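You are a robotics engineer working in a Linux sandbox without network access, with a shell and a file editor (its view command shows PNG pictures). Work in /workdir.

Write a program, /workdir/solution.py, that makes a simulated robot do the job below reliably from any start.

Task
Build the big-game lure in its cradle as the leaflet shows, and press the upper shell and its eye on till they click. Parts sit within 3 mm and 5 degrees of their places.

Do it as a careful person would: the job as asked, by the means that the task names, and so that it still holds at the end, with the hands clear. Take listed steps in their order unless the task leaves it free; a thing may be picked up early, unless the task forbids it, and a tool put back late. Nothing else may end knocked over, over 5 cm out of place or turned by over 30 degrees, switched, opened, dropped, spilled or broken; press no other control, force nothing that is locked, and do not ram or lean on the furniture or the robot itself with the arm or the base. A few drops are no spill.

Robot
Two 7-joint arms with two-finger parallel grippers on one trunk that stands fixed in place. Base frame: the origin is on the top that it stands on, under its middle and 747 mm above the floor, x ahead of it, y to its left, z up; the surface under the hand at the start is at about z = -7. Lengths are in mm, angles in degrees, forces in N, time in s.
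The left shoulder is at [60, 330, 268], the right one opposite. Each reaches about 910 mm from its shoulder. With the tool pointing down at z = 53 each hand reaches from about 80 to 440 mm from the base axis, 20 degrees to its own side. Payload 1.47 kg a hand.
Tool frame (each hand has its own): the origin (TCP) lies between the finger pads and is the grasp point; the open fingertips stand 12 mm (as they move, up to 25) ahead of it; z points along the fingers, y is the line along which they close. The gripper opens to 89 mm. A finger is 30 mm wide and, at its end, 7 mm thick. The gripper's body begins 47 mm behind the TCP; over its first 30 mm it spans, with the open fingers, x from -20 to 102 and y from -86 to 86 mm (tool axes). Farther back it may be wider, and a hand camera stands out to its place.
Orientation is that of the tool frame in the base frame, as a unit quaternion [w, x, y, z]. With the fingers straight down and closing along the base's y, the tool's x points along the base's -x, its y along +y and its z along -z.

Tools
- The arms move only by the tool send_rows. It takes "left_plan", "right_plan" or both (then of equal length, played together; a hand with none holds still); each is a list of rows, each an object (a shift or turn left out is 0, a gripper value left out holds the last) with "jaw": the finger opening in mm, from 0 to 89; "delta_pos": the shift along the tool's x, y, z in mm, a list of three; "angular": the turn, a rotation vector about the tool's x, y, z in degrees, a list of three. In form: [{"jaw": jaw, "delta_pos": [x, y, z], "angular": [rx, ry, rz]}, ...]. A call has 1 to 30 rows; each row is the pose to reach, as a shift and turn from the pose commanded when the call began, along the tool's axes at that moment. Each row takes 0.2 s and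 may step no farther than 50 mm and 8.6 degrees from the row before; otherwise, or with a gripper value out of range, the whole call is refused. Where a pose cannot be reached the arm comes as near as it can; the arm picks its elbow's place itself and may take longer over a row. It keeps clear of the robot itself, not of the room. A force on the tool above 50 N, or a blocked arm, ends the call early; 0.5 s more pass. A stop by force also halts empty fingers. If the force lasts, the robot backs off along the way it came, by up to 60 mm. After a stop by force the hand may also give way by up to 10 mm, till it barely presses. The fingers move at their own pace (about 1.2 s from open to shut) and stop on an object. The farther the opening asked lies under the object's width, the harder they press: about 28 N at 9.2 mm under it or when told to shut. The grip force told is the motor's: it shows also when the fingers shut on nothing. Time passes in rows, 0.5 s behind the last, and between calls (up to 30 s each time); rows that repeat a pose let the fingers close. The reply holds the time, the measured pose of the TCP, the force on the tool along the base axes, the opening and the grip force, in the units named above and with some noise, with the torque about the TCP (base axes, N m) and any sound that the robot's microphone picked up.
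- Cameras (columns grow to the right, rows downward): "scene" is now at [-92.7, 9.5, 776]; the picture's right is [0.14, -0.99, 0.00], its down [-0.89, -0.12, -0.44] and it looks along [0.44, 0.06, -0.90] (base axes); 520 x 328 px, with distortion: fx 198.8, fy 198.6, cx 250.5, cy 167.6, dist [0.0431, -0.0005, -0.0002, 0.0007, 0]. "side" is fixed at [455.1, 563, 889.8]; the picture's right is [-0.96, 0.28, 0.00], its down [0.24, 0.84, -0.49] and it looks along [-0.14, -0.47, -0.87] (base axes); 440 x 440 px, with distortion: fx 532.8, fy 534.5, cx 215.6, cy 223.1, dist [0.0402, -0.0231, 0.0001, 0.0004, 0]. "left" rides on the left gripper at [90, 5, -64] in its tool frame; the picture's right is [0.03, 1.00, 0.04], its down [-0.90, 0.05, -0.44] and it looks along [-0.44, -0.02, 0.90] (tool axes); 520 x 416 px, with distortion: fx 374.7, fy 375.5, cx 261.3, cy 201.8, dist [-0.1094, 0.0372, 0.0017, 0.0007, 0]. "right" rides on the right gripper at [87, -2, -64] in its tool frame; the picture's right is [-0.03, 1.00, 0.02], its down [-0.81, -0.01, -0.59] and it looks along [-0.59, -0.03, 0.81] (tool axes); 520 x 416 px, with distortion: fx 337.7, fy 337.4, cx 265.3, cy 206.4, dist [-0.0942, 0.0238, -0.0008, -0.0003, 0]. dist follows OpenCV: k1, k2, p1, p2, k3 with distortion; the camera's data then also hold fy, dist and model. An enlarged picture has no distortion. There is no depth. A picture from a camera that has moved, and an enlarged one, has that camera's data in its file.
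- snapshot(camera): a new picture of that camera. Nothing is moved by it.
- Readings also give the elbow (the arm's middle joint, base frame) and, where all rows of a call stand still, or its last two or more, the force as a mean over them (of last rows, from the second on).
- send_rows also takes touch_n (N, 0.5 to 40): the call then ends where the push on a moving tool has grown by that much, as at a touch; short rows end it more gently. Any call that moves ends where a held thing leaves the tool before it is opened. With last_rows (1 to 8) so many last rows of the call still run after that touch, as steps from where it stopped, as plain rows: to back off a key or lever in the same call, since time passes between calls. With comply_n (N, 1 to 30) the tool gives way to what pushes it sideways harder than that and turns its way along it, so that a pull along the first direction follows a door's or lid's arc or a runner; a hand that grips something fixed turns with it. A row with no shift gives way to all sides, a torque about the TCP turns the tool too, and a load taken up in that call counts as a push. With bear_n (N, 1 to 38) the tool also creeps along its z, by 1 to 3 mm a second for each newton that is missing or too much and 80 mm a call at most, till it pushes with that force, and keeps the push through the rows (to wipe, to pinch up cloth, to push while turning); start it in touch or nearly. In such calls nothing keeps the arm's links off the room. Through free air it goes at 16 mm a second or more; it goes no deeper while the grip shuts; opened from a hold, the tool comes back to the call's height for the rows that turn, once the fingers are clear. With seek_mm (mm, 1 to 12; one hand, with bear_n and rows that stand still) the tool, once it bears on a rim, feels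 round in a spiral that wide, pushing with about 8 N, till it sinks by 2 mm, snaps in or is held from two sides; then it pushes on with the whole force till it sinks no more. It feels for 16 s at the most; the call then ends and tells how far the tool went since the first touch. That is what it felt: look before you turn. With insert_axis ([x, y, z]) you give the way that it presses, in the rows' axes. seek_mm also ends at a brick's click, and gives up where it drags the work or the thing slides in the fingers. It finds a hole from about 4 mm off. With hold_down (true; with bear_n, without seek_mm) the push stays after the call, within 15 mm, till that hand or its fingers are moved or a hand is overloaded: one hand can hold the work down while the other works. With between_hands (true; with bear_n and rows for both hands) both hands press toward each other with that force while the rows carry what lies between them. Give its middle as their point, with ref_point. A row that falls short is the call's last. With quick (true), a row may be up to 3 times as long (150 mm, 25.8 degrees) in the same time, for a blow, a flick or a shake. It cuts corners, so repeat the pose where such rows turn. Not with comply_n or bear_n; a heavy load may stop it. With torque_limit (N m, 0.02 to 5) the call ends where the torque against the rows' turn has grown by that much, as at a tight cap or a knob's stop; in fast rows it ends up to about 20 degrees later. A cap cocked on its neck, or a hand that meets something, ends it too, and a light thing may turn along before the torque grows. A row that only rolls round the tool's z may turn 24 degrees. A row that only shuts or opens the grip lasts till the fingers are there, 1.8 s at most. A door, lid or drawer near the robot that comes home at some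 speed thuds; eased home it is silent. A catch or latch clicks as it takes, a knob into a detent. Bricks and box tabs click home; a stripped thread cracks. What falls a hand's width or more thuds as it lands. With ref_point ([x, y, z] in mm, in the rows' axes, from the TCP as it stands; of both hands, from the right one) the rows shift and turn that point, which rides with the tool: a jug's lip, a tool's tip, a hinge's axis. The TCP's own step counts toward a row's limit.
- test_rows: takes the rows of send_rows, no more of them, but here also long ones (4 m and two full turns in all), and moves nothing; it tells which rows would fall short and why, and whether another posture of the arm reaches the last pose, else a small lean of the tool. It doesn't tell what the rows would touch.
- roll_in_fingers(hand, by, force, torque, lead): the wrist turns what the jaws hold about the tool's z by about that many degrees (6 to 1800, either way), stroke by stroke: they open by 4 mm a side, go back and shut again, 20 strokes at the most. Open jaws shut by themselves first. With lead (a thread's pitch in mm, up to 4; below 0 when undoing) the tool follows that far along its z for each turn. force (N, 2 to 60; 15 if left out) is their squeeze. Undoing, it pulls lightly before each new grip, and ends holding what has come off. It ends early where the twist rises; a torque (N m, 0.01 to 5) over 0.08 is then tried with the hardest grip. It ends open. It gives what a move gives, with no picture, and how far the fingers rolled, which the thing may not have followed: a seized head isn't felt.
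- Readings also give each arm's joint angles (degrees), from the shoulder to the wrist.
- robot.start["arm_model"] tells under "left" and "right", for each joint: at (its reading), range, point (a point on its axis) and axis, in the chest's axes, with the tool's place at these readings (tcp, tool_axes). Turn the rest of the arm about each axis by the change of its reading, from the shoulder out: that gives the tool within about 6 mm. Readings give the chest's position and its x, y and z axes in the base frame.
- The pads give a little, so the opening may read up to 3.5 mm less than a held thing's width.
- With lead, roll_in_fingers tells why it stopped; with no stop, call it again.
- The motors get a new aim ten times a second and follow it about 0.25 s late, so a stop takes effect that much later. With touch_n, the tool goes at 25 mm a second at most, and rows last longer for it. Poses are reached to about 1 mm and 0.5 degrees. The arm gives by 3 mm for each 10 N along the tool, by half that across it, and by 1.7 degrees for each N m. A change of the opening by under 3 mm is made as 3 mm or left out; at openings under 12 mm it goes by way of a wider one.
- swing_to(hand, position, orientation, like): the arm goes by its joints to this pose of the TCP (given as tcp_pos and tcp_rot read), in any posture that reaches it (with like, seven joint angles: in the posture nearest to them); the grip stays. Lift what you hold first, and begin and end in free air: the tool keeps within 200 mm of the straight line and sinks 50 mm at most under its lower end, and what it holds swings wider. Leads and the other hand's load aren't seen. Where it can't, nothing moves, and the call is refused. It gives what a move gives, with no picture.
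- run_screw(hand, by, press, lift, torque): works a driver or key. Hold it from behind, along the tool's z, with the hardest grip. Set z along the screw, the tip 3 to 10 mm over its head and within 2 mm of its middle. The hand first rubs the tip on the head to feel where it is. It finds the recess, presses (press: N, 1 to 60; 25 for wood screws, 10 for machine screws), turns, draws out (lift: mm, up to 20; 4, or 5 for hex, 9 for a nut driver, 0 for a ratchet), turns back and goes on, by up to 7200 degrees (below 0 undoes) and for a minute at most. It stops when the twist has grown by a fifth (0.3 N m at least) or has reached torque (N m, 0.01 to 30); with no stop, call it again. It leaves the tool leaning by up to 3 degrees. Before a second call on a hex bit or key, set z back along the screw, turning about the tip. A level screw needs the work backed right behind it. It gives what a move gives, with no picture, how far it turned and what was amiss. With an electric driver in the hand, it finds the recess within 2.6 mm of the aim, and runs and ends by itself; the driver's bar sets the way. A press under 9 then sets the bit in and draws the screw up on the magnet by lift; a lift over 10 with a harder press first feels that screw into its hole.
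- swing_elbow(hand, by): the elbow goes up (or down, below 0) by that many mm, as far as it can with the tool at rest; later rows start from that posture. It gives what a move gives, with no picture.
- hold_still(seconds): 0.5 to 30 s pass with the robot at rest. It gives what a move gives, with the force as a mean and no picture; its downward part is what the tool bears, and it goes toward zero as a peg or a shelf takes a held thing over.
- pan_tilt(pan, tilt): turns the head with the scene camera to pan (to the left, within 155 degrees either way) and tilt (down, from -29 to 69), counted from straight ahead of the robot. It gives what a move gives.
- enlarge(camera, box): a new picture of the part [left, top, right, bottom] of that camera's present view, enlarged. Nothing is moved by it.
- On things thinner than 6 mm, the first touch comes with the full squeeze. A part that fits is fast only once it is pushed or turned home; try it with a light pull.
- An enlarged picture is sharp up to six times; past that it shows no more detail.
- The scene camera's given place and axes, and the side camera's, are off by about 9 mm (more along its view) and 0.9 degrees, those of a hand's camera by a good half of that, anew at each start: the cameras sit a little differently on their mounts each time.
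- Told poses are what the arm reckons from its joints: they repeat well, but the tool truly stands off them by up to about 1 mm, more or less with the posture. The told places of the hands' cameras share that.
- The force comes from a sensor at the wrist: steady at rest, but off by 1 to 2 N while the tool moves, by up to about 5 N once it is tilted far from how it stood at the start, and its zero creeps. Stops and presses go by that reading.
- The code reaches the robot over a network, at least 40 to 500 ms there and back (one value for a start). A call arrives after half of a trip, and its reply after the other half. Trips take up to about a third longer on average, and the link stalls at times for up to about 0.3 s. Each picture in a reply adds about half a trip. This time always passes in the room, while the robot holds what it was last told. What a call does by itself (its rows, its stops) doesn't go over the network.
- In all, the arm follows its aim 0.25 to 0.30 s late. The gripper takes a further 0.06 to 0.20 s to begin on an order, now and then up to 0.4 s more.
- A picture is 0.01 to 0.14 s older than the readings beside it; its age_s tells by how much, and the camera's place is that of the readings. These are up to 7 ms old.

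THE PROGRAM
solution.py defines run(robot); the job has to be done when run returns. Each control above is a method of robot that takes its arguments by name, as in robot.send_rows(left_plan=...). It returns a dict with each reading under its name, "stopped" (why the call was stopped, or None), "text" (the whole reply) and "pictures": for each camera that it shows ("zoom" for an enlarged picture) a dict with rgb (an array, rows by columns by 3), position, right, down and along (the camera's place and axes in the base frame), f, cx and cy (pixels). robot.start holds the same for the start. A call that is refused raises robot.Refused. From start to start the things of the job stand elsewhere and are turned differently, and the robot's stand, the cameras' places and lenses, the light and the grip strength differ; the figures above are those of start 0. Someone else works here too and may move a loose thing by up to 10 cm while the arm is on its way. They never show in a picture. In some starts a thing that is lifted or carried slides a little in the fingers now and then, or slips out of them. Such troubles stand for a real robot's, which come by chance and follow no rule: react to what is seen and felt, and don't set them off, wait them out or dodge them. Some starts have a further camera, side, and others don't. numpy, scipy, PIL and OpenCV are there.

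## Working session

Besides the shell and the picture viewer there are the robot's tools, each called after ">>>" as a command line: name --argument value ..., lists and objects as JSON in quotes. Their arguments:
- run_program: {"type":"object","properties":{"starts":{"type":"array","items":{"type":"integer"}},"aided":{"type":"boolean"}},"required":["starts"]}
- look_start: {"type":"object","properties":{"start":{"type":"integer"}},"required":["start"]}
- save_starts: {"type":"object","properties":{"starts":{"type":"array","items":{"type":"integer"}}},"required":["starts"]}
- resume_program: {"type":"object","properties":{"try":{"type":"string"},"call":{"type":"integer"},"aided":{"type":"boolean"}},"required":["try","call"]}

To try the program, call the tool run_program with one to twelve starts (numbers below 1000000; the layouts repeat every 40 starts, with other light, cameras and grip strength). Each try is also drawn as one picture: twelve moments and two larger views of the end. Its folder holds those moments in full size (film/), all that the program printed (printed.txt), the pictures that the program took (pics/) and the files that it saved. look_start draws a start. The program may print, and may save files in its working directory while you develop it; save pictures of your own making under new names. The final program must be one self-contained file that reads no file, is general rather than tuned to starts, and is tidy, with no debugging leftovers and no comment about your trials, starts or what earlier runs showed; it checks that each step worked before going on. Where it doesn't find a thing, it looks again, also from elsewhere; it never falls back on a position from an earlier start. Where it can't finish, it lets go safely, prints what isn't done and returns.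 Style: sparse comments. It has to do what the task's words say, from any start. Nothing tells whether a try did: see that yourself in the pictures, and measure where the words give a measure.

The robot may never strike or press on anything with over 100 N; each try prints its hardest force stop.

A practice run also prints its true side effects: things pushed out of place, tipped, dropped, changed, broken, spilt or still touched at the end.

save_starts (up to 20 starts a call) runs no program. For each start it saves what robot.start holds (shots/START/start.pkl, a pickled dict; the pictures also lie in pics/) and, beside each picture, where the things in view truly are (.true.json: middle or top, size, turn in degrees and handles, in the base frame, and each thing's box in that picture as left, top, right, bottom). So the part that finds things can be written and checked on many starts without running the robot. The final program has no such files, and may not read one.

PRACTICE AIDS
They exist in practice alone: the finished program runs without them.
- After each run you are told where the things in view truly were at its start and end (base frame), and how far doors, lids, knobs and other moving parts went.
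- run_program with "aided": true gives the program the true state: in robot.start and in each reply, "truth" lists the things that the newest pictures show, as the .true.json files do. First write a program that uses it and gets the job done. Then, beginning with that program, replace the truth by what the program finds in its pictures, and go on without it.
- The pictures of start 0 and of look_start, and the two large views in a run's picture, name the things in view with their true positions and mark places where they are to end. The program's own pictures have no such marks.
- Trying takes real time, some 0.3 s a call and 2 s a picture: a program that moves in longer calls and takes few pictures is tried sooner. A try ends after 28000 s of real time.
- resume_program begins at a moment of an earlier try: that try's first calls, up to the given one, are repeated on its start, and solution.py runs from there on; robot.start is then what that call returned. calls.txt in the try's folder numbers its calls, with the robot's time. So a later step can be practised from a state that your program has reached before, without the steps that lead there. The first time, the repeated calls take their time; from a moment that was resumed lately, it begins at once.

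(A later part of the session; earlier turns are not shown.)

```bash
cd /workdir; sed -n 1,260p src/d_4job.py
```

```text
class Job(Bench):
    def __init__(self, robot):
        super().__init__(robot)
        self.tried, self.origin = [], None

    # planning

    def obstacles(self, part):
        """Points of the other parts, and of the surfaces that the fingertips may come close to."""
        slab = grid(*(np.arange(low, high + 1, 5) for low, high in CRADLE_TOP.T), (0, -7, -14)) * self.scale
        fixed = self.fixed_parts()
        others = [other for other in self.loose if other is not part] + [p for p in fixed if "shell" not in p.kind]
        surfaces = [self.ground, self.bumps, apply(self.cradle, slab)] + [p.cloud() for p in fixed if "shell" in p.kind]
        return np.concatenate([other.cloud() for other in others]), np.concatenate(surfaces)

    def gap(self, pose, opening, obstacles):
        things, surfaces = (hand_gap(pose, opening, points) for points in obstacles)
        table = apply(pose, np.concatenate([grid(*box) for box in hand_boxes(opening)]))[:, 2].min() - self.table
        return min(things, 3.5 + min(surfaces, table), 5.5 + 3 * min(surfaces, table))

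    def pose_cost(self, arm, pose, width, obstacles, load):
        reach = max(self.room.cost(arm, pose), self.room.cost(arm, self.raised(pose, load)))
        gap = self.gap(pose, width + 6, obstacles) if reach < 70 else 0
        return reach + min(max(0, (5 - gap) / 1.2) ** 2, 100) + 30 * (gap < 0)

    def distrust(self, part, grip):
        """The extra cost of a part, and of a grip on it, that did not work before."""
        return sum(2 + 3 * (norm(rotvec(inv(plan.grip.tool) @ grip.tool)) < 4)
                   for plan in self.tried if norm(plan.part.centre - part.centre) < 8)

    def free_places(self, part, grip):
        """Poses on the cradle's margin, or on the closed lure, at which the part can be let go."""
        others = [other.cloud()[::3, :2] for other in self.loose + self.fixed_parts() if other is not part]
        taken, places = KDTree(np.concatenate(others)), []
        for spot in FREE_SPOTS + SPOTS_ON_LURE * (part.kind == "eye"):
            for place in round_about(shift(*np.multiply(spot, self.scale)), 30):
                points = apply(place @ grip.rest, part.shape.cloud[::3])
                low = points[points[:, 2] < 1.5, :2] / self.scale
                free = spot in SPOTS_ON_LURE or taken.query(apply(self.cradle, points)[:, :2])[0].min() > 4
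                if free and (low > CRADLE_TOP[0]).all() and (low < CRADLE_TOP[1]).all():
                    places.append(self.cradle @ place @ grip.release)
        return places

    def plans_with(self, arm, part, grip, step, near):
        """For one grip: the easiest way to put the part down, with the easiest way to take it from each side."""
        load, obstacles = apply(inv(grip.tool), part.shape.cloud[::7]), self.obstacles(part)

        def costs(poses, held=grip):
            tools = [pose @ held.tool for pose in poses]
            return np.array([self.pose_cost(arm, tool, held.width, obstacles, load) for tool in tools])

        poses = likenesses(part)
        picks = costs(poses)
        if picks.min() > 70:
            return []
        goals = likenesses(self.in_place(step)) if grip.rest is None else self.free_places(part, grip)
        if not goals:
            return []
        puts = costs(goals)
        if part.lying and grip.rest is grip.release:
            easiest, later = puts.argsort()[:30], righting_grips(part, self.scale)[:3]
            goals = [goals[k] for k in easiest]
            puts = puts[easiest] + [min(20, *(costs(likenesses(self.part(part.kind, goal)), held).min() for held in later))
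                                    for goal in goals]
        if near is not None:
            picks += [min(3, norm(rotvec(inv(near) @ pose @ grip.tool)) / 12) for pose in poses]
        best = [side[picks[side].argmin()] for side in np.array_split(range(len(poses)), min(3, len(poses)))]
        return [Plan(picks[k] + puts.min(), arm, part, grip, poses[k] @ grip.tool, goals[puts.argmin()]) for k in best]

    def plans(self, arms, parts, step, near=None):
        """Ways to bring one of the parts to its place, or to a free spot first; the easiest come first."""
        options, ready = [], []
        for arm, part in product(arms, parts):
            for grip in grips_for(part, self.scale):
                extra = 8 * part.lying + 20 * (arm is not self.arm_for(part.centre)) * (len(arms) > 1)
                options.append((grip.cost + self.distrust(part, grip) + extra, arm, part, grip))
        for least, arm, part, grip in sorted(options, key=lambda option: option[0]):
            while ready and ready[0].cost <= least + 1:
                yield ready.pop(0)
            ready += [plan._replace(cost=plan.cost + least) for plan in self.plans_with(arm, part, grip, step, near)]
            ready.sort(key=lambda plan: plan.cost)
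        yield from ready

    def choose(self, arms, parts, step, near=None):
        """The easiest plan that the arm can follow, and the pose above the part."""
        for plan in islice(self.plans(arms, parts, step, near), 60):
            if plan.cost > 70 + self.distrust(plan.part, plan.grip):
                log('plan cost', plan.cost)
                break
            self.use(plan.arm)
            load, put = apply(inv(plan.grip.tool), plan.part.shape.cloud[::7]), plan.goal @ plan.grip.tool
            above, across = self.raised(plan.tool, load), self.raised(put, load)
            way = self.room.route(plan.arm, plan.arm.pose, above) + [plan.tool, above]
            if plan.arm.can_follow(way + self.room.route(plan.arm, above, across, load) + [put]):
                log('plan', step.name, plan.arm.side, plan.cost, 'tool', plan.tool, 'grip', plan.grip.tool, 'put', put)
                return plan, above
        for part in parts:
            self.forget(part)
        raise Trouble(f"there is no way to take the {step.kind}")

    def widest_opening(self, pose, part, width):
        obstacles = self.obstacles(part)
        least = min(4.0, self.gap(pose, width + 6, obstacles) - 0.3)
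        return next(width + more for more in (16, 12, 9, 6) if self.gap(pose, width + more, obstacles) >= least)

    # taking

    def examine(self, part, views):
        """Measures the part and its neighbours in close views."""
        near = [other for other in self.loose + self.fixed_parts()[1:] if other is not part
                and norm(other.centre - part.centre) < 40 + part.shape.radius + other.shape.radius]
        fixed = [other for other in near if other not in self.loose]
        pose, share = surest(relocate(part, views, solids_of(group, True)) for group in (near, fixed))
        if share < (0.8 if part.kind in ROUND else 0.72) and not part.shape.large:
            pixel, level = views[-1].project(part.centre), part.cloud()[:, 2].min()
            readings = readings_at(pixel, part.kind, part.shape, views[-1], level, near, True)
            fits = [relocate(other, views, solids_of(near, True))
                    for other in cheapest_first((-merit, other) for other, merit in readings)[:6]]
            pose, share = surest([(pose, share)] + [(other, merit - 0.08) for other, merit in fits])
        log('examine', part.kind, share, pose, 'moved', apply(pose, part.shape.centre) - part.centre, 'foot', apply(pose, part.shape.cloud)[:, 2].min() - self.table, view=views[-1], parts=[part, *near], scale=self.scale)
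        if share < (0.62 if part.kind in ROUND else 0.52):
            self.forget(part)
            raise Trouble(f"the {part.kind} is not where it was")
        part.pose = pose
        board = self.table + BOARD_HEIGHT
        on_board = not part.shape.large and abs(part.cloud()[:, 2].min() - board) < 4.5
        self.bumps = np.concatenate([bumps_around(part, near, view, board) for view in views]) if on_board else NOTHING
        for other in near:
            if other in self.loose and len(views) > 1 and not other.shape.large:
                pose, share = relocate(other, views, solids_of([part] + [rest for rest in near if rest is not other]))
                if share > 0.6:
                    other.pose = pose
                if coincide(part, other, views[-1]) and not part.shape.large:
                    self.forget(other)

    def approach(self, step):
        """Picks a part for the step, measures it from two sides and gives the plan, with the hand above it."""
        self.search([step.kind])
        parts = [part for part in self.loose if part.kind == step.kind]
        if not parts:
            raise Trouble(f"no {step.kind} is to be seen")
        plan, above = self.choose(self.arms, parts, step)
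        part = plan.part
        radius, distance, tiles = (125, 260, 2) if part.shape.large else (part.shape.radius + 28, 180, 1)
        try:
            yaws = [tool_yaw(above) + side * 80 for side in (-1, 1)]
            aside = self.look_from(around(part.centre, radius), distance, yaws, tiles=tiles)
            self.examine(part, [aside])
            for _ in range(3):
                self.move(above, jaw=self.widest_opening(plan.tool, part, plan.grip.width))
                self.examine(part, [aside, self.look(around(part.centre, radius), tiles)])
                plan, above = self.choose([self.arm], [part], step, plan.tool)
                if norm(rotvec(inv(self.arm.pose) @ above)) < 25:
                    break
        finally:
            self.tried.append(plan)
        self.move(above, jaw=self.widest_opening(plan.tool, part, plan.grip.width))
        return plan

    def take(self, plan):
        """Grips the part and lifts it."""
        arm, part, above, width = self.arm, plan.part, self.arm.aim, plan.grip.width
        opening = self.widest_opening(plan.tool, part, width)
        way_in = shift(*(40 * unit(UP - plan.tool[2, 1] * plan.tool[:3, 1]))) @ plan.tool
        self.forget(part)
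        arm.follow([way_in], jaw=opening)
        touched = arm.follow([plan.tool], 3, touch_n=6)
        if touched and norm((arm.pose - plan.tool)[:3, 3]) > 3:
            raise Trouble(f"the fingers met something above the {part.kind}")
        if part.kind == "lip" and part.lying and not touched:
            # the fingertips feel for the ground, and leave room for how they advance as they shut
            advance = (tip_reach(opening) - tip_reach(width)) * plan.tool[2, 2]
            arm.follow([shift(z=-3 - advance) @ plan.tool], 0.8, touch_n=4)
            arm.follow([shift(z=advance) @ arm.aim])
        arm.set_jaw(0)
        log('gripped', arm.opening, width, 'from', opening, 'off', inv(plan.tool) @ arm.pose, arm.force)
        if not -(10 if part.shape.large else 3.6) < arm.opening - width < 3 or arm.opening < 1.2:
            arm.set_jaw(opening)
            raise Trouble(f"the fingers missed the {part.kind}")
        self.origin = plan.tool @ inv(plan.grip.tool)
        x, _, z = apply(inv(arm.pose), plan.tool[:3, 3])
        self.held = self.part(part.kind, shift(x, 0, z) @ inv(plan.grip.tool))
        arm.follow([way_in, above], 12)

    # putting

    def sight_line(self):
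        """The way from the camera to the near side of the held part, in the tool frame."""
        sights = self.held.cloud() - (self.arm.mount @ self.arm.mount_error)[:3, 3]
        return unit(sights[norm(sights) < np.percentile(norm(sights), 20 if self.held.kind == "lip" else 80)].mean(0))

    def sight_held(self, view):
        """Corrects the held part's pose in the hand by the view, in case it has slid."""
        held, shape = self.held, self.held.shape
        pose, across, pads = view.tool @ held.pose, view.tool[:3, 1], apply(view.tool, [0, 0, 18])
        sight = view.tool[:3, :3] @ self.sight_line()
        axes = np.c_[np.cross(across, sight), across, sight]
        sigmas = [2, 1, 2 if shape.large else 0.15] + ([0.2, 0.5, 0.2] if held.kind == "lip" else [1.5] * 3)
        found, share = fit(shape, pose, [view], sigmas, axes=axes)
        pitches = np.r_[0, -6:7] * (1.5 if shape.large else 4)
        for slid in match(shape, [nudged(pose, np.r_[0, 0, 0, pitch * across], pads) for pitch in pitches], view, 16, 0.5, 2):
            slid = shift(*(sight * ((pads - apply(slid @ inv(pose), pads)) @ sight))) @ slid
            slid, more = fit(shape, slid, [view], np.multiply(sigmas, 2), (2.5, 2, 1.5, 1, 0.6, 0.4), axes)
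            if more > share + 0.12:
                found, share = slid, more
        if held.kind == "hanger":
            found, share = fit(shape, with_ring(shape, found, [view], within=40)[0], [view], sigmas, axes=axes)
        log('held', held.kind[:5], share, view.tool[:3, :3].T @ (apply(found, shape.centre) - apply(pose, shape.centre)), view.tool[:3, :3].T @ rotvec(found @ inv(pose)), 'y', apply(inv(view.tool) @ found, shape.centre)[1])
        if share < 0.4:
            log('lost', view=view, parts=[self.part(held.kind, pose)], scale=self.scale)
            raise Trouble(f"the {held.kind} is not in the hand as it should be")
        held.pose = inv(view.tool) @ found
        return self.part(held.kind, found)

    def sight(self, place):
        """Looks at the held part and its place together; tells whether the place was seen."""
        reach = self.held.shape.radius + 8
        points = np.r_[apply(self.arm.pose, around(self.held.centre, reach)), around((self.lure @ place)[:3, 3], reach + 21)]
        view = self.look(points, 1 + self.held.shape.large)
        return self.sight_work(view, [self.sight_held(view)])

    def tool_for(self, place):
        return self.lure @ place @ inv(self.held.pose)

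    def beside(self, above):
        """Poses near this one from which the camera sees the work past the held shell; the best come first."""
        top, options = self.topmost(), []
        points = apply(top.pose, top.shape.marks[::3, :3])
        for offset in grid((0, 45, -45), (-115, -90, -65, 65, 90, 115), (0, 50)):
            pose = shift(*apply(turn(z=tool_yaw(above)), offset)) @ above
            seen = self.arm.would_see(pose, points, solids_of([self.part(self.held.kind, pose @ self.held.pose)], True))
            options.append((self.room.cost(self.arm, pose, self.load()) + norm(offset) / 15 - 15 * seen.mean(), pose))
        return cheapest_first(options)[:6]

    def hover(self, place):
        """Carries the held part over its place, and on the way looks at both."""
        for _ in range(3):
            above = self.raised(self.tool_for(place), self.load())
            self.move(*self.beside(above) if self.held.shape.large else [above])
            if self.sight(place):
                return self.move(self.raised(self.tool_for(place), self.load()))
            if self.held.shape.large:
                self.set_down(self.origin)
            self.find_work()
            if not self.held:
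                break
        raise Trouble("the cradle is not where it was")

    def lower(self, tool):
        """Lowers the hand straight to a little under the pose's height, till it touches; gives the height that is left."""
        arm = self.arm
        touched = arm.follow([shift(z=tool[2, 3] - 4.5 - arm.aim[2, 3]) @ arm.aim], 1.5, touch_n=5)
        log('lowered', touched, arm.pose[2, 3] - tool[2, 3], inv(tool) @ arm.pose, arm.force)
        return arm.pose[2, 3] - tool[2, 3] if touched else None

    def feel(self, pattern):
        """Rubs the held part about under a light push; tells whether it sank into its guide."""
        arm, start = self.arm, self.arm.aim
```

```bash
cd /workdir; sed -n 261,460p src/d_4job.py
```

```text
        frame, last = levelled(start @ self.held.pose), start
        for x, y, yaw in pattern:
            pose = frame @ shift(x, y, -1.6) @ turn(z=yaw) @ inv(frame) @ start
            arm.aim, last = last, pose
            arm.confirm(pose, arm.send([pose] * 2))
            log('  feel', x, y, yaw, (arm.pose - start)[:3, 3], arm.force)
            if arm.pose[2, 3] < start[2, 3] - 1.0:
                return True
        arm.aim = last
        arm.follow([shift(z=1) @ start])
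        return False

    def slide_held(self, drop):
        """Moves the held part's pose along the camera's line of sight, so that it lies lower by about drop."""
        sight = self.sight_line()
        self.held.pose = shift(*(sight * drop / max(-self.arm.pose[2, :3] @ sight, 0.7))) @ self.held.pose

    def release(self):
        part = self.part(self.held.kind, self.arm.pose @ self.held.pose)
        self.arm.set_jaw(self.widest_opening(self.arm.pose, part, self.arm.opening))
        self.held = None
        with suppress(Trouble):
            self.arm.follow([shift(z=18) @ self.arm.aim, shift(z=18) @ self.raised(self.arm.aim)], 10)
        return part

    def insert(self, step, goal):
        arm, place, entry = self.arm, inv(self.lure) @ goal, step.entry * self.scale
        home = 3.0 if step.kind in SNAP_ON else 1.7
        for attempt in range(3):
            self.hover(place)
            if not arm.follow([shift(z=entry + 6) @ self.tool_for(place)], 5, touch_n=6):
                if not self.held.shape.large:
                    self.sight(place)
                tool = self.tool_for(place)
                arm.follow([shift(z=entry + 4) @ tool], 2, touch_n=6)
                first = left = self.lower(tool)
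                for _ in range(3):
                    if left is not None and left > home:
                        wired = step.kind == "hanger" and left < entry - 3.5
                        if not self.feel(TWISTS if wired else ACROSS if step.kind == "lip" and attempt != 1 else RINGS):
                            break
                        left = self.lower(tool)
                if left is not None and left < max(home, entry - 5 if attempt == 2 else 0, min(first - entry + 1, 5)):
                    return self.release()
                if first is not None and 1.5 < abs(first - entry + 0.3) < 4.2 and step.kind in (*CYLINDERS, "eye"):
                    self.slide_held(first - entry)
            arm.follow([self.raised(arm.aim, self.load())], 10)
        raise Trouble(f"the {step.name} does not go in")

    def set_down(self, goal):
        tool = goal @ inv(self.held.pose)
        self.move(self.raised(tool, self.load()))
        if not self.arm.follow([shift(z=7) @ tool], 4, touch_n=6):
            self.lower(tool)
        self.loose.append(self.release())

    def put_aside(self, plan):
        self.move(self.raised(plan.goal @ inv(self.held.pose), self.load()))
        with suppress(Trouble):
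            self.sight_held(self.look(apply(self.arm.pose, around(self.held.centre, self.held.shape.radius + 15))))
        self.set_down(plan.goal)
        self.loose[-1].pose = plan.goal @ inv(plan.grip.release) @ plan.grip.rest

    def press(self, step):
        """Presses the part home with the shut fingertips, till it clicks."""
        arm = self.arm
        for x, deeper in ((0, 0), (0, 2), (40, 2), (-40, 2)):
            top = (*STUD, 24.4) if step.kind == "eye" else (x, 2, SHELL_HEIGHT)
            spot = apply(self.lure, np.multiply(top, self.scale))
            before = self.touch(spot + UP, 5)
            arm.send([arm.aim] * 10, bear_n=38)
            log('bear', before - spot[2], arm.force, arm.clicked)
            if deeper and not arm.clicked:
                arm.send([arm.aim @ shift(z=deeper * k / 8) for k in range(1, 9)])
            arm.send([shift(z=0.3 * norm(arm.force) + 4) @ arm.aim] * 2)
            arm.follow([shift(z=25) @ self.raised(arm.aim)], 10)
            if arm.clicked:
                return
        self.loose.append(self.in_place(step))
        raise Trouble(f"the {step.name} does not click")

    # checking

    def seat_of(self, step, view):
        """The part's pose if the view shows it in its place."""
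        part = self.in_place(step)
        shape, poses, sigmas = part.shape, [part.pose], [0.1, 0.1, 2, 0.2, 0.2, 3]
        blockers = solids_of([self.in_place(other) for other in self.built if other is not step], True)
        if shape.large:
            poses, sigmas, blockers = poses + match(shape, poses, view, 6, 0.7), [2, 2, 2, 1, 1, 1], ()
        pose, share = best_fit(shape, poses, [view], sigmas, reaches=(3, 2, 1.5, 1, 0.6, 0.4), blockers=blockers)
        pose, clarity = with_ring(shape, pose, [view], blockers)
        off = np.abs(apply(pose, shape.cloud) - part.cloud()).max(0)
        log('CHECK', step.name, share, clarity, off, view=view, parts=[part], scale=self.scale)
        if share > 0.55 and clarity > 0.36 and norm(off[:2]) < 4 and off[2] < (4 if step.kind in SNAP_ON else 2.3):
            return pose

    def check(self, step):
        """Looks, if need be from three sides, whether the part sits in its place. If not, it counts as loose again."""
        part, views = self.in_place(step), []
        points, large = around(part.centre, part.shape.radius + 25), part.shape.large
        for sides in [(-90, 90), (-50, 130), (50, -130)] if large else [(), (-60,), (60,)]:
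            yaws = [heading(part.pose[:3, 0]) + side for side in sides]
            with suppress(Trouble):
                views.append(self.look_from(points, 260 if large else 190, yaws, tiles=1 + large) if yaws else self.look(points))
                if not large:
                    self.sight_work(views[-1], [part])
                pose = self.seat_of(step, views[-1])
                if pose is not None:
                    if large:
                        self.lure = shift(*pose[:2, 3], self.lure[2, 3]) @ turn(z=heading(pose[:3, 0]))
                    return
        part.pose, share = relocate(part, views[-2:], () if large else solids_of(self.fixed_parts(), True))
        self.last_seen[part.kind] = part.centre
        if share > 0.55:
            self.loose.append(part)
        raise Trouble(f"the {step.name} does not sit in its place")

    def inspect(self):
        """Before the lure is closed: looks whether all that is in it still sits in its place."""
        self.use(self.arm_for(self.lure[:3, 3]))
        view = self.look_from(around(self.lure[:3, 3], 130), 250, [heading(self.lure[:3, 0]) + 90 * k for k in (-1, 1)], tiles=2)
        if not self.sight_work(view):
            self.find_work()
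            raise Trouble("the lure is not where it was")
        for step in [step for step in self.built[1:] if self.seat_of(step, view) is None]:
            self.built.remove(step)
            self.check(step)
            self.built.append(step)

    # the whole

    def recover(self):
        """Lifts the hand clear and puts back what it still holds, or else sets it down where it is."""
        arm = self.arm
        for goal in (self.origin, self.origin, None):
            with suppress(Trouble, self.robot.Refused):
                if self.held:
                    arm.set_jaw(0)
                    self.last_seen[self.held.kind] = arm.pose[:3, 3]
                    if arm.opening < 1.2:
                        self.held = None
                arm.follow([self.raised(arm.aim, self.load())], 10)
                if self.held:
                    below = shift(z=self.table - lowest(arm.pose, self.load())) @ arm.pose @ self.held.pose
                    self.set_down(below if goal is None else goal)
                return

    def persist(self, action, *arguments, times=3):
        for _ in range(times - 1):
            try:
                return action(*arguments)
            except (Trouble, self.robot.Refused) as trouble:
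                print(f"Trying again: {trouble}.")
                self.recover()
        return action(*arguments)

    def next_step(self):
        step = next(step for step in STEPS if step not in self.built)
        if step.kind == "upper shell" and not any(plan.part.kind == step.kind for plan in self.tried):
            self.inspect()
        for _ in range(6):
            plan = self.approach(step)
            self.take(plan)
            if plan.grip.rest is None:
                break
            self.put_aside(plan)
        else:
            raise Trouble(f"the {step.kind} does not stay upright")
        self.arm.clicked = False
        self.insert(step, plan.goal)
        self.check(step)
        if step.kind in SNAP_ON:
            self.press(step)
        self.built.append(step)
        self.tried = []

    def build(self):
        try:
            self.persist(self.clear_view)
            self.persist(self.find_cradle)
            self.persist(self.calibrate, self.right)
            self.search(["weight", "rattle", "hanger", "lip", "eye"], 2, 4)
            self.persist(self.calibrate, self.left)
            self.search(["lower shell", "upper shell"], 1, 3)
            for _ in range(2 * len(STEPS)):
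                if len(self.built) < len(STEPS):
                    self.persist(self.next_step, times=7)
        except (Trouble, self.robot.Refused) as trouble:
            print(f"Giving up: {trouble}.")
            self.recover()
        with suppress(Trouble, self.robot.Refused):
            self.park()
        undone = [step.name for step in STEPS if step not in self.built]
        print(f"Not done: {', '.join(undone)}." if undone else "The lure is built.")


def run(robot):
    Job(robot).build()
```

```bash
cd /workdir; cat src/b_vision.py
```

```text
# ---------------------------------------------------------------- pictures

def camera_pose(picture):
    pose = shift(*picture["position"])
    pose[:3, :3] = Rotation.from_matrix(np.c_[picture["right"], picture["down"], picture["along"]]).as_matrix()
    return pose


class View:
    """Enlarged pictures from one camera pose, joined into one pinhole picture."""

    def __init__(self, pictures, mount_error=np.eye(4), balance=1.0):
        self.told = camera_pose(pictures[-1])
        self.correct(mount_error)
        self.f = float(np.mean([p["f"] for p in pictures]))
        spans = np.array([(np.array([(0, 0), p["rgb"].shape[1::-1]]) - [p["cx"], p["cy"]]) * self.f / p["f"]
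                          for p in pictures])
        self.centre = -spans[:, 0].min(0)
        self.size = np.round(spans[:, 1].max(0) + self.centre).astype(int)
        total = np.zeros((self.size[1], self.size[0], 4), np.float32)
        for picture, span in zip(pictures, spans):
            tile = np.dstack([picture["rgb"], np.ones(picture["rgb"].shape[:2])]).astype(np.float32)
            warp = np.c_[np.eye(2) * self.f / picture["f"], span[0] + self.centre]
            tile = cv2.warpAffine(tile, warp, tuple(self.size))
            shared = (tile[..., 3] > 0.99) & (total[..., 3] > 0.99)
            if shared.sum() > 100:
                before = total[shared][:, :3].sum(1) / total[shared][:, 3]
                tile[..., :3] *= np.median((before + 1) / (tile[shared][:, :3].sum(1) + 1))
            total += tile
        self.rgb = cv2.GaussianBlur(total[..., :3] / np.maximum(total[..., 3:], 0.01), (0, 0), 0.8)
        self.rgb *= balance * np.clip(180 / (np.percentile(self.rgb[::4, ::4].max(2), 88) + 1), 0.8, 2)
        self.blockers = []

    def correct(self, mount_error):
        self.pose = self.told @ mount_error
        self.eye = self.pose[:3, 3]

    def project(self, points):
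        local = (points - self.eye) @ self.pose[:3, :3]
        return local[..., :2] / np.maximum(local[..., 2:], 1) * self.f + self.centre

    def rays(self, pixels):
        flat = (np.asarray(pixels, float) - self.centre) / self.f
        return flat @ self.pose[:3, :2].T + self.pose[:3, 2]

    def on_level(self, rays, z):
        return self.eye + rays * (z - self.eye[2]) / np.minimum(rays[..., 2:], -1e-3)

    def pixel_size(self, point):
        return max((point - self.eye) @ self.pose[:3, 2], 1) / self.f

    def sample(self, pixels, blur=0.0):
        rgb = cv2.GaussianBlur(self.rgb, (0, 0), blur) if blur > 0.5 else self.rgb
        return cv2.remap(rgb, pixels.astype(np.float32), None, cv2.INTER_CUBIC, borderMode=cv2.BORDER_REPLICATE)

    def colours(self, points):
        return self.sample(self.project(points[None]))[0]

    def frames(self, points):
        pixels = self.project(points)
        return ((pixels > 5) & (pixels < self.size - 6)).all(-1)

    def shows(self, points, blockers=(), grow=0.4):
        free = self.frames(points)
        for solid, pose in [*self.blockers, *blockers]:
            back = inv(pose)
            free &= ~solid.blocks(apply(back, self.eye), apply(back, points), grow)
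        return free

    def plan(self, centre, radius, pixel):
        """The picture laid on the level of centre, indexed by x and y, and the point of each cell."""
        steps = np.arange(-int(radius / pixel), int(radius / pixel) + 1) * pixel
        points = centre + np.stack(np.meshgrid(steps, steps, [0.0], indexing="ij"), -1)[:, :, 0]
        return self.sample(self.project(points), 0.45 * pixel / self.pixel_size(centre)), points


def match(shape, poses, view, radius, pixel, keep=1, blockers=()):
    """Slides each pose level by up to radius to where its edges agree best with the view; keeps the best unlike ones."""
    centre = apply(poses[0], shape.centre)
    half = int((1.15 * shape.radius + 12) / pixel)
    flat, points = view.plan(centre, radius + half * pixel, pixel)
    flat = cv2.GaussianBlur(flat, (0, 0), 0.6)
    gx, gy = np.gradient(flat, axis=(0, 1))
    xx, yy, xy = (cv2.GaussianBlur(v.sum(2), (0, 0), 0.6) for v in (gx * gx, gy * gy, gx * gy))
    floor = 25 + 0.5 * cv2.GaussianBlur(xx + yy, (0, 0), 2.5)
    field = np.dstack([xx - yy, 2 * xy]) / (xx + yy + floor)[..., None]
    field[~view.frames(points)] = 0
    field -= cv2.GaussianBlur(field, (0, 0), 5)
    found = []
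    for pose in poses:
        rows = shape.seen_marks(pose, view)
        if radius < 25:
            rows = rows[view.shows(apply(pose, rows[:, :3]), blockers)]
        if len(rows) < 10:
            continue
        spots, ahead = (view.on_level(apply(pose, rows[:, :3] + d * rows[:, 3:6]) - view.eye, centre[2]) for d in (0, 0.1))
        normals = np.cross(UP, unit(ahead - spots))
        doubled = np.radians(2 * heading(normals))
        template = np.zeros((2 * half + 1, 2 * half + 1, 2), np.float32)
        for side in (-1, 1):
            cells = np.round((spots + side * rows[:, 9:10] * normals - centre) / pixel).astype(int)
            cells = np.clip(cells + half, 0, 2 * half)
            np.add.at(template, (cells[:, 0], cells[:, 1]), np.c_[np.cos(doubled), np.sin(doubled)])
        scores = cv2.matchTemplate(field, template, cv2.TM_CCORR) / (2 * len(rows))
        i, j = np.unravel_index(scores.argmax(), scores.shape)
        found.append((scores[i, j], shift(*(points[i + half, j + half] - centre)) @ pose))
    kept = []
    for _, pose in sorted(found, key=lambda entry: -entry[0]):
        if len(kept) < keep and all(norm(rotvec(inv(pose) @ other)) > 20 or norm((pose - other)[:3, 3]) > 20
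                                    for other in kept):
            kept.append(pose)
    return kept


def trace(shape, pose, view, reach, blockers=()):
    """Looks up to reach beside each visible mark for its picture.

    Gives the marks' points, the normals of the planes of sight in which they were found, and weights."""
    rows = shape.seen_marks(pose, view)
    rows = rows[view.shows(apply(pose, rows[:, :3]), blockers)]
    if not len(rows):
        return np.zeros((0, 3)), np.zeros((0, 3)), np.zeros(0)
    across = unit(np.cross(rows[:, 6:9], rows[:, 3:6])) * rows[:, 9:10]
    pixels, ahead, beside = (view.project(apply(pose, rows[:, :3] + d)) for d in (0, 0.1 * rows[:, 3:6], across))
    tangents = unit(ahead - pixels)
    normals = tangents[:, ::-1] * [1, -1]
    half_widths = np.abs(((beside - pixels) * normals).sum(1))
    half_widths = np.where(rows[:, 9] > 0, np.maximum(half_widths, 1.2), 0)
    span = int(np.clip(reach / view.pixel_size(apply(pose, shape.centre)), 2, 60))
    offsets = np.arange(-span - 1, span + 1.1, 0.5)
    strength, tones = 1.0, rows[:, 10:]
    for side in (-1, 1):
        line = pixels[:, None] + (offsets + side * half_widths[:, None])[..., None] * normals[:, None]
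        colours = sum(view.sample(line + d * tangents[:, None]) for d in (-1.5, 0, 1.5)) / 3
        slope = colours[:, 2:] - colours[:, :-2]
        strength = strength * np.where(tones == 0, norm(slope) / 1.7, np.maximum(-side * tones * slope.mean(2), 0))
    strength, offsets = np.sqrt(strength), offsets[2:-2]
    before, peak, after = strength[:, :-2], strength[:, 1:-1], strength[:, 2:]
    merit = np.sqrt(peak) * ((peak >= before) & (peak > after)) * np.exp(-0.8 * (offsets / span) ** 2)
    best = np.arange(len(rows)), merit.argmax(1)
    fine = 0.25 * (after[best] - before[best]) / (np.abs(2 * peak[best] - before[best] - after[best]) + 1e-6)
    found = pixels + (offsets[best[1]] + np.clip(fine, -0.5, 0.5))[:, None] * normals
    weights = np.clip((peak[best] - 1.0) / 2.5, 0, 1) * (merit[best] > 0)
    return rows[:, :3], unit(np.cross(view.rays(found), view.rays(found + tangents))), weights


def robust_step(jacobian, residuals, weights, widths, sigmas, offset):
    """Gauss-Newton step with a prior; residuals beyond their widths count less and less."""
    step = np.zeros(len(sigmas))
    for _ in range(4):
        w = weights / (1 + ((residuals + jacobian @ step) / widths) ** 2) ** 2
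        step = -np.linalg.solve(jacobian.T @ (jacobian * w[:, None]) + np.diag(sigmas ** -2.0),
                                jacobian.T @ (w * residuals) + offset / sigmas ** 2)
    return step


def fit(shape, pose, views, sigmas, reaches=(1.5, 1.0, 0.6, 0.4), axes=np.eye(3), blockers=()):
    """Draws the pose onto the edges in the views, within sigmas (three shifts, three turns) along the axes.

    Gives the pose as the last view has it, and the share of the marks found in the worst view."""
    sigmas = np.r_[sigmas, np.full(3 * len(views) - 3, 0.25), np.full(3, 1e-3)]
    state = np.zeros(len(sigmas))
    for reach in reaches:
        pivot = apply(pose, shape.centre)
        blocks = []
        for k, view in enumerate(views):
            own = slice(6 + 3 * k, 9 + 3 * k)
            points, planes, weights = trace(shape, shift(*state[own]) @ pose, view, reach, blockers)
            points = apply(pose, points)
            jacobian = np.zeros((len(points), len(state)))
            jacobian[:, :6] = np.c_[planes @ axes, np.radians(np.cross(points - pivot, planes)) @ axes]
            jacobian[:, own] = planes
            residuals = ((points + state[own] - view.eye) * planes).sum(1)
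            blocks.append((jacobian, residuals, weights, np.full(len(points), view.pixel_size(pivot))))
        jacobian, residuals, weights, pixel = map(np.concatenate, zip(*blocks))
        step = robust_step(jacobian, residuals, weights / np.maximum(0.2, pixel) ** 2,
                           np.maximum(0.5 * reach, pixel), sigmas, state)
        state += step
        pose = nudged(pose, np.r_[axes @ step[:3], axes @ step[3:6]], pivot)
    shares = [(weights * np.exp(-((residuals + jacobian @ step) / np.maximum(0.25, pixel)) ** 2)).sum()
              / max(len(weights), 25) for jacobian, residuals, weights, pixel in blocks]
    return pose, min(shares)


def surest(fits):
    return max(fits, key=lambda entry: entry[1], default=(None, 0.0))


def best_fit(shape, poses, views, sigmas, **options):
    return surest(fit(shape, pose, views, sigmas, **options) for pose in poses)


def solve_mount(shape, sightings, scale_sigma, height=None):
    """From (view, pose) sightings of one level part, and its height if known: the camera's error on its mount,
    the part's pose, its size against the shape's, and how far the sightings disagree."""
    traces = [trace(shape, pose, view, 0.6) for view, pose in sightings]
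    traces = [(points, planes @ view.pose[:3, :3], w) for (points, planes, w), (view, _) in zip(traces, sightings)]
    first = sightings[0][1].copy()
    sigmas = np.r_[4, 4, 9, 0.4, 0.4, 0.4, 30, 30, 30, 5, scale_sigma, np.tile([0.3] * 3 + [0.06] * 3, len(traces))]
    if height is not None:
        first[2, 3], sigmas[8] = height, 0.2

    def unpack(x):
        pose = shift(*(first[:3, 3] + x[6:9])) @ turn(z=heading(first[:3, 0]) + x[9])
        return shift(*x[:3]) @ turn(*x[3:6]), pose, 1 + x[10], x[11:].reshape(-1, 6)

    def residuals(x):
        error, pose, scale, slacks = unpack(x)
        return np.concatenate([
            (apply(inv(view.told @ error) @ nudged(pose, slack, pose[:3, 3]), scale * points) * planes).sum(1)
            for (view, _), (points, planes, _), slack in zip(sightings, traces, slacks)])

    state = np.zeros(len(sigmas))
    weights = np.concatenate([w for _, _, w in traces]) / 0.3 ** 2
    for width in (100, 20, 2, 0.5, 0.3):
        now = residuals(state)
        jacobian = np.column_stack([(residuals(state + d) - now) / 1e-4 for d in 1e-4 * np.eye(len(state))])
        state += robust_step(jacobian, now, weights, width, sigmas, state)
    error, pose, scale, slacks = unpack(state)
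    return error, pose, scale, norm(slacks[:, :3]).max()



# ---------------------------------------------------------------- finding parts

class Part:
    def __init__(self, kind, shape, pose):
        self.kind, self.shape, self.pose = kind, shape, pose

    @property
    def centre(self):
        return apply(self.pose, self.shape.centre)

    @property
    def lying(self):
        return self.pose[2, 2] < 0.7

    def cloud(self):
        return apply(self.pose, self.shape.cloud)

    def silhouette(self, view):
        mask = np.zeros(view.rgb.shape[:2], np.uint8)
        for solid in self.shape.solids:
            pixels = view.project(apply(self.pose, solid.corners)).clip(-2e4, 2e4).round().astype(np.int32)
            cv2.fillConvexPoly(mask, cv2.convexHull(pixels), 1)
        return mask


def solids_of(parts, hollow_too=False):
    return [(solid, part.pose) for part in parts if hollow_too or not part.shape.hollow for solid in part.shape.solids]


def grown(mask, pixels):
    """The mask widened by so many pixels, or narrowed for a negative number."""
    if pixels < 0:
        return cv2.distanceTransform((mask > 0).astype(np.uint8), cv2.DIST_L2, 3) > -pixels
    return cv2.distanceTransform((mask == 0).astype(np.uint8), cv2.DIST_L2, 3) <= pixels


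def green(rgb):
    return rgb[..., 1] > 1.05 * rgb[..., 0] + 3


def wooden(rgb):
    r, g, b = np.moveaxis(rgb, -1, 0)
    return ~green(rgb) & (g > 0.58 * r) & (g > 65) & (b < 0.88 * g)


def difference(rgb, other):
    """How much two colours differ in hue, and in brightness."""
    r, g, b = np.moveaxis(np.log((rgb.clip(0) + 10) / (other.clip(0) + 10)), -1, 0)
    return np.hypot(r - g, 0.7 * (b - g)), np.abs(g)


def kinds_coloured(colour):
    """The kinds of fitting that may have this colour."""
    r, g, b = colour + 3
    yellow = b < 0.6 * g and 0.4 * r < g < 1.4 * r
    allowed = {"weight": yellow or min(r, g) > 215, "eye": yellow, "lip": b < 0.62 * g and 0.35 * r < g < 0.8 * r,
               "rattle": g < 0.68 * r and g - b < 0.3 * r, "hanger": g < 125 and 0.7 * r < g < 1.5 * r and b > 0.42 * g}
    return [kind for kind in allowed if allowed[kind]]


def has_its_colour(part, view, blockers):
    body = apply(part.pose, part.shape.solids[0].cloud(3))
    seen = view.shows(body, blockers)
    if seen.mean() < 0.5:
        return False
    colour = np.median(view.colours(body[seen]), axis=0)
    hue, tone = np.median(difference(colour, view.colours(circle(part.shape.radius + 6, *part.centre))), axis=1)
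    return part.kind in kinds_coloured(colour) and (tone > 0.25 if part.kind == "hanger" else hue > 0.2)


def rests(kind):
    """The ways in which a part of this kind may lie on level ground, each with the yaws worth trying."""
    full, upright, fallen = range(0, 360, 8), np.eye(4), turn(x=90)
    return {"hanger": [(upright, full), (fallen, full)], "eye": [(upright, [0]), (fallen, full), (turn(x=180), [0])],
            "lip": [(upright, full), (turn(y=-7), full), (fallen, full)]}.get(kind, [(upright, [0]), (fallen, full[:23])])


def readings_at(pixel, kind, shape, view, level, known, may_lean):
    """Parts of this kind that might explain the spot at the pixel, each with how well it does."""
    spot = view.on_level(view.rays(pixel), level)
    blockers = solids_of([part for part in known if norm(part.centre - spot) < 55 + part.shape.radius])

    def readings(poses, radius, sigmas, reaches):
        for pose in match(shape, poses, view, radius, 0.7, 3, blockers):
            pose, share = fit(shape, pose, [view], sigmas, reaches, blockers=blockers)
            if pose[2, 2] < 0 and kind != "eye":
                pose = nudged(pose, np.r_[0, 0, 0, 180 * pose[:3, 0]], apply(pose, shape.centre))
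            if has_its_colour(Part(kind, shape, pose), view, blockers):
                yield Part(kind, shape, pose), share

    level_ones = []
    for rest, yaws in rests(kind):
        rest = rest @ shift(*-shape.centre)
        spot = view.on_level(view.rays(pixel), level + 4 * (kind == "eye") - apply(rest, shape.cloud)[:, 2].min())
        level_ones += readings([shift(*spot) @ turn(z=yaw) @ rest for yaw in yaws], 32 if kind == "lip" else 12,
                               [5, 5, 4, 2, 2, 5], (2, 1.4, 1, 0.6))
    found = [(part, share - (0.05 if kind in ("eye", "lip") else 0.1) * part.lying) for part, share in level_ones]
    for part, share in sorted(level_ones, key=lambda entry: -entry[1])[:3]:
        if may_lean and share > 0.3 and surest(found)[1] < 0.72:
            tilts = grid((0, -20, 20, -40, 40), (0, -20, 20, -40, 40), (0, -12, 12))
            poses = [nudged(part.pose, np.r_[0, 0, 0, tilt], part.centre) for tilt in tilts]
            found += [(other, merit - (0.06 if kind == "lip" else 0.14))
                      for other, merit in readings(poses, 12, [5, 5, 8, 8, 8, 8], (3, 2, 2, 1.4, 1, 0.6))]
    return found


def standing_out(flat, shells):
    """How much each cell of a plan in mm differs from the ground around it; long or large things don't count."""
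    hue, tone = difference(flat, cv2.medianBlur(flat.clip(0, 255).astype(np.uint8), 71).astype(np.float32))
    contrast = cv2.GaussianBlur(cv2.medianBlur(hue + 0.6 * tone, 5), (0, 0), 3)
    ends = circle(40, 40, 40)[:24, :2].round().astype(int).tolist()
    lines = [cv2.line(np.zeros((81, 81), np.uint8), (x, y), (80 - x, 80 - y), 1) for x, y in ends]
    contrast -= np.max([cv2.morphologyEx(contrast, cv2.MORPH_OPEN, line) for line in lines], axis=0)
    return contrast * ~grown(flat.max(2) < 2, 8) * ~grown(grown(~green(flat) & ~wooden(flat) & ~shells, -20), 34)


def coincide(part, other, view):
    """Whether the two parts are two readings of one thing in the view."""
    apart = part.centre - other.centre
    return norm(apart) < 25 and norm(np.cross(apart, unit(part.centre - view.eye))) < 10


def find_fittings(shapes, view, table, level_at, known, lost):
    """Fittings of these shapes, other than the known parts, each with how well it fits. Lost kinds may lie any way."""
    middle = view.on_level(view.rays(view.size / 2), table + 18)
    flat, points = view.plan(middle, min(300, view.size[0] * view.pixel_size(middle)), 1.0)
    free = view.shows(points[::2, ::2].reshape(-1, 3), grow=4).reshape(points[::2, ::2].shape[:2])
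    pixels = view.project(points)
    columns, rows = np.moveaxis(np.clip(pixels, 0, view.size - 1).astype(int), 2, 0)
    shells = sum((part.silhouette(view)[rows, columns] for part in known if "shell" in part.kind), 0 * rows) > 0
    contrast = standing_out(flat, shells) * free.repeat(2, 0).repeat(2, 1)[:len(flat), :len(flat)]
    found, explained = {}, [part for part in known if "shell" not in part.kind]
    for _ in range(40):
        while explained:
            contrast *= ~grown(explained.pop().silhouette(view)[rows, columns], 4)
        cell = np.unravel_index(contrast.argmax(), contrast.shape)
        if contrast[cell] < 0.2:
            break
        colours = view.colours(circle(4, *points[cell], 6))
        kinds = sorted({kind for colour in [flat[cell], *colours] for kind in kinds_coloured(colour) if kind in shapes})
        part, share = surest(reading for kind in kinds for reading in readings_at(
            pixels[cell], kind, shapes[kind], view, level_at(points[cell]), [*known, *found], kind in lost))
        log(seen=(part, share, contrast[cell], _))
        if share > 0.62 and not any(coincide(part, other, view) for other in [*known, *found]):
            found[part] = share
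            explained.append(part)
        contrast *= norm(points - points[cell]) > (5 if explained else 11)
    return found


def find_shell(kind, shape, view, level):
    """The shell in the view, also where it leans over the edge of something, and how well it fits."""
    middle = view.on_level(view.rays(view.size / 2), level + SHELL_HEIGHT / 2)
    poses = [shift(*middle) @ turn(z=yaw) @ shift(*-shape.centre) for yaw in np.arange(0, 360, 1.5)]
    fits = []
    for pose in match(shape, poses, view, 260, 1.8, keep=4):
        for roll in (0, -10, 10, -20, 20):
            leaning = [pose @ turn(z=yaw) @ turn(roll, pitch) for yaw in (-2, 0, 2, 180) for pitch in (-3, 0, 3)]
            fits.append(best_fit(shape, match(shape, leaning, view, 25, 1.2), [view], [10, 10, 10, 8, 8, 3],
                                 reaches=(3, 2, 1.5, 1, 0.7, 0.5)))
    pose, share = surest(fits)
    return Part(kind, shape, pose), share


def with_ring(shape, pose, views, blockers=(), within=180):
    """A hanger's pose, turned about its axis if the views show its ring elsewhere, and how clearly they show it."""
    if not len(shape.wire):
        return pose, 1.0
    poses = [pose @ turn(z=yaw) for yaw in (0, *range(-within, within, 2))]
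    points = np.concatenate([apply(turned, shape.wire[:, :3]) for turned in poses])
    tangents = np.concatenate([shape.wire[:, 3:6] @ turned[:3, :3].T for turned in poses])
    total = count = 0
    for view in views:
        across = unit(np.cross(tangents, points - view.eye)) * shape.wire[0, 9]
        colours = view.sample(view.project(np.array([points + d * across for d in (-1.9, 1.9, -0.6, 0, 0.6)])))
        ridge = np.minimum(norm(colours[2:] - colours[0]), norm(colours[2:] - colours[1])).max(0)
        ridge = np.clip((ridge - 0.5 * norm(colours[0] - colours[1]) - 4) / 25, 0, 1).reshape(len(poses), -1)
        seen = view.shows(points, [*blockers, (shape.solids[0], pose)], 2).reshape(len(poses), -1)
        total, count = total + (ridge * seen).sum(1), count + seen.sum(1)
    scores = total / (count + 10)
    best = scores.argmax() if scores.max() > max(0.38, scores[0] + 0.15) else 0
    return poses[best], scores[best]


def relocate(part, views, blockers):
    """The pose of a part that lies about where it was thought to, and how well it fits the views."""
    shape = part.shape
    yaws = np.arange(-2, 3) * (1 if shape.large else 4)
    turned = [nudged(part.pose, np.r_[0, 0, 0, 0, 0, yaw], part.centre) for yaw in yaws]
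    weight, pull = 0.01 * np.eye(3), 0.01 * part.centre
    for view in views:
        pose, _ = best_fit(shape, match(shape, turned, view, 12, 0.7, 1, blockers), [view], [3, 3, 3, 2, 2, 3],
                           reaches=(2.5, 2, 1.4, 1, 0.6), blockers=blockers)
        if pose is None:
            return part.pose, 0.0
        sight = unit(apply(pose, shape.centre) - view.eye)
        across = np.eye(3) - np.outer(sight, sight)
        weight, pull = weight + across, pull + across @ view.eye
    pose = shift(*(np.linalg.solve(weight, pull) - apply(pose, shape.centre))) @ pose
    pose, _ = fit(shape, pose, views, [3, 3, 3, 2, 2, 3], blockers=blockers)
    return fit(shape, with_ring(shape, pose, views, blockers)[0], views, [1, 1, 1, 1, 1, 3], blockers=blockers)


def bumps_around(part, others, view, level):
    """Points on the rings and blocks that the board has near the part."""
    flat, points = view.plan(np.array([*part.centre[:2], level + 2]), part.shape.radius + 22, 0.7)
    free = view.shows(points.reshape(-1, 3), solids_of([part, *others]), 1.5).reshape(flat.shape[:2])
    slope = np.hypot(*np.gradient(np.log(flat.clip(0).sum(2) + 30)))
    return points[(slope > 0.07) & grown(free & ~green(flat), -3)]


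def raised_ground(view, table, parts):
    """Points on the boards and cloths that the view shows."""
    flat, points = view.plan(view.on_level(view.rays(view.size / 2), table + BOARD_HEIGHT), 300, 3.0)
    blockers = [(solid, part.pose) for part in parts for solid in part.shape.solids]
    free = view.shows(points.reshape(-1, 3), blockers, 1.0).reshape(flat.shape[:2])
    boards = grown(grown(wooden(flat) & free, -2.5), 2.1)
    cloths = grown(grown((flat[..., 1] < 0.53 * flat[..., 0]) & free, -8), 5)
    cloths[::2] = cloths[:, ::2] = False
    return np.concatenate([points[boards]] + [points[cloths] + z * UP for z in (20, 40, 60)])
```

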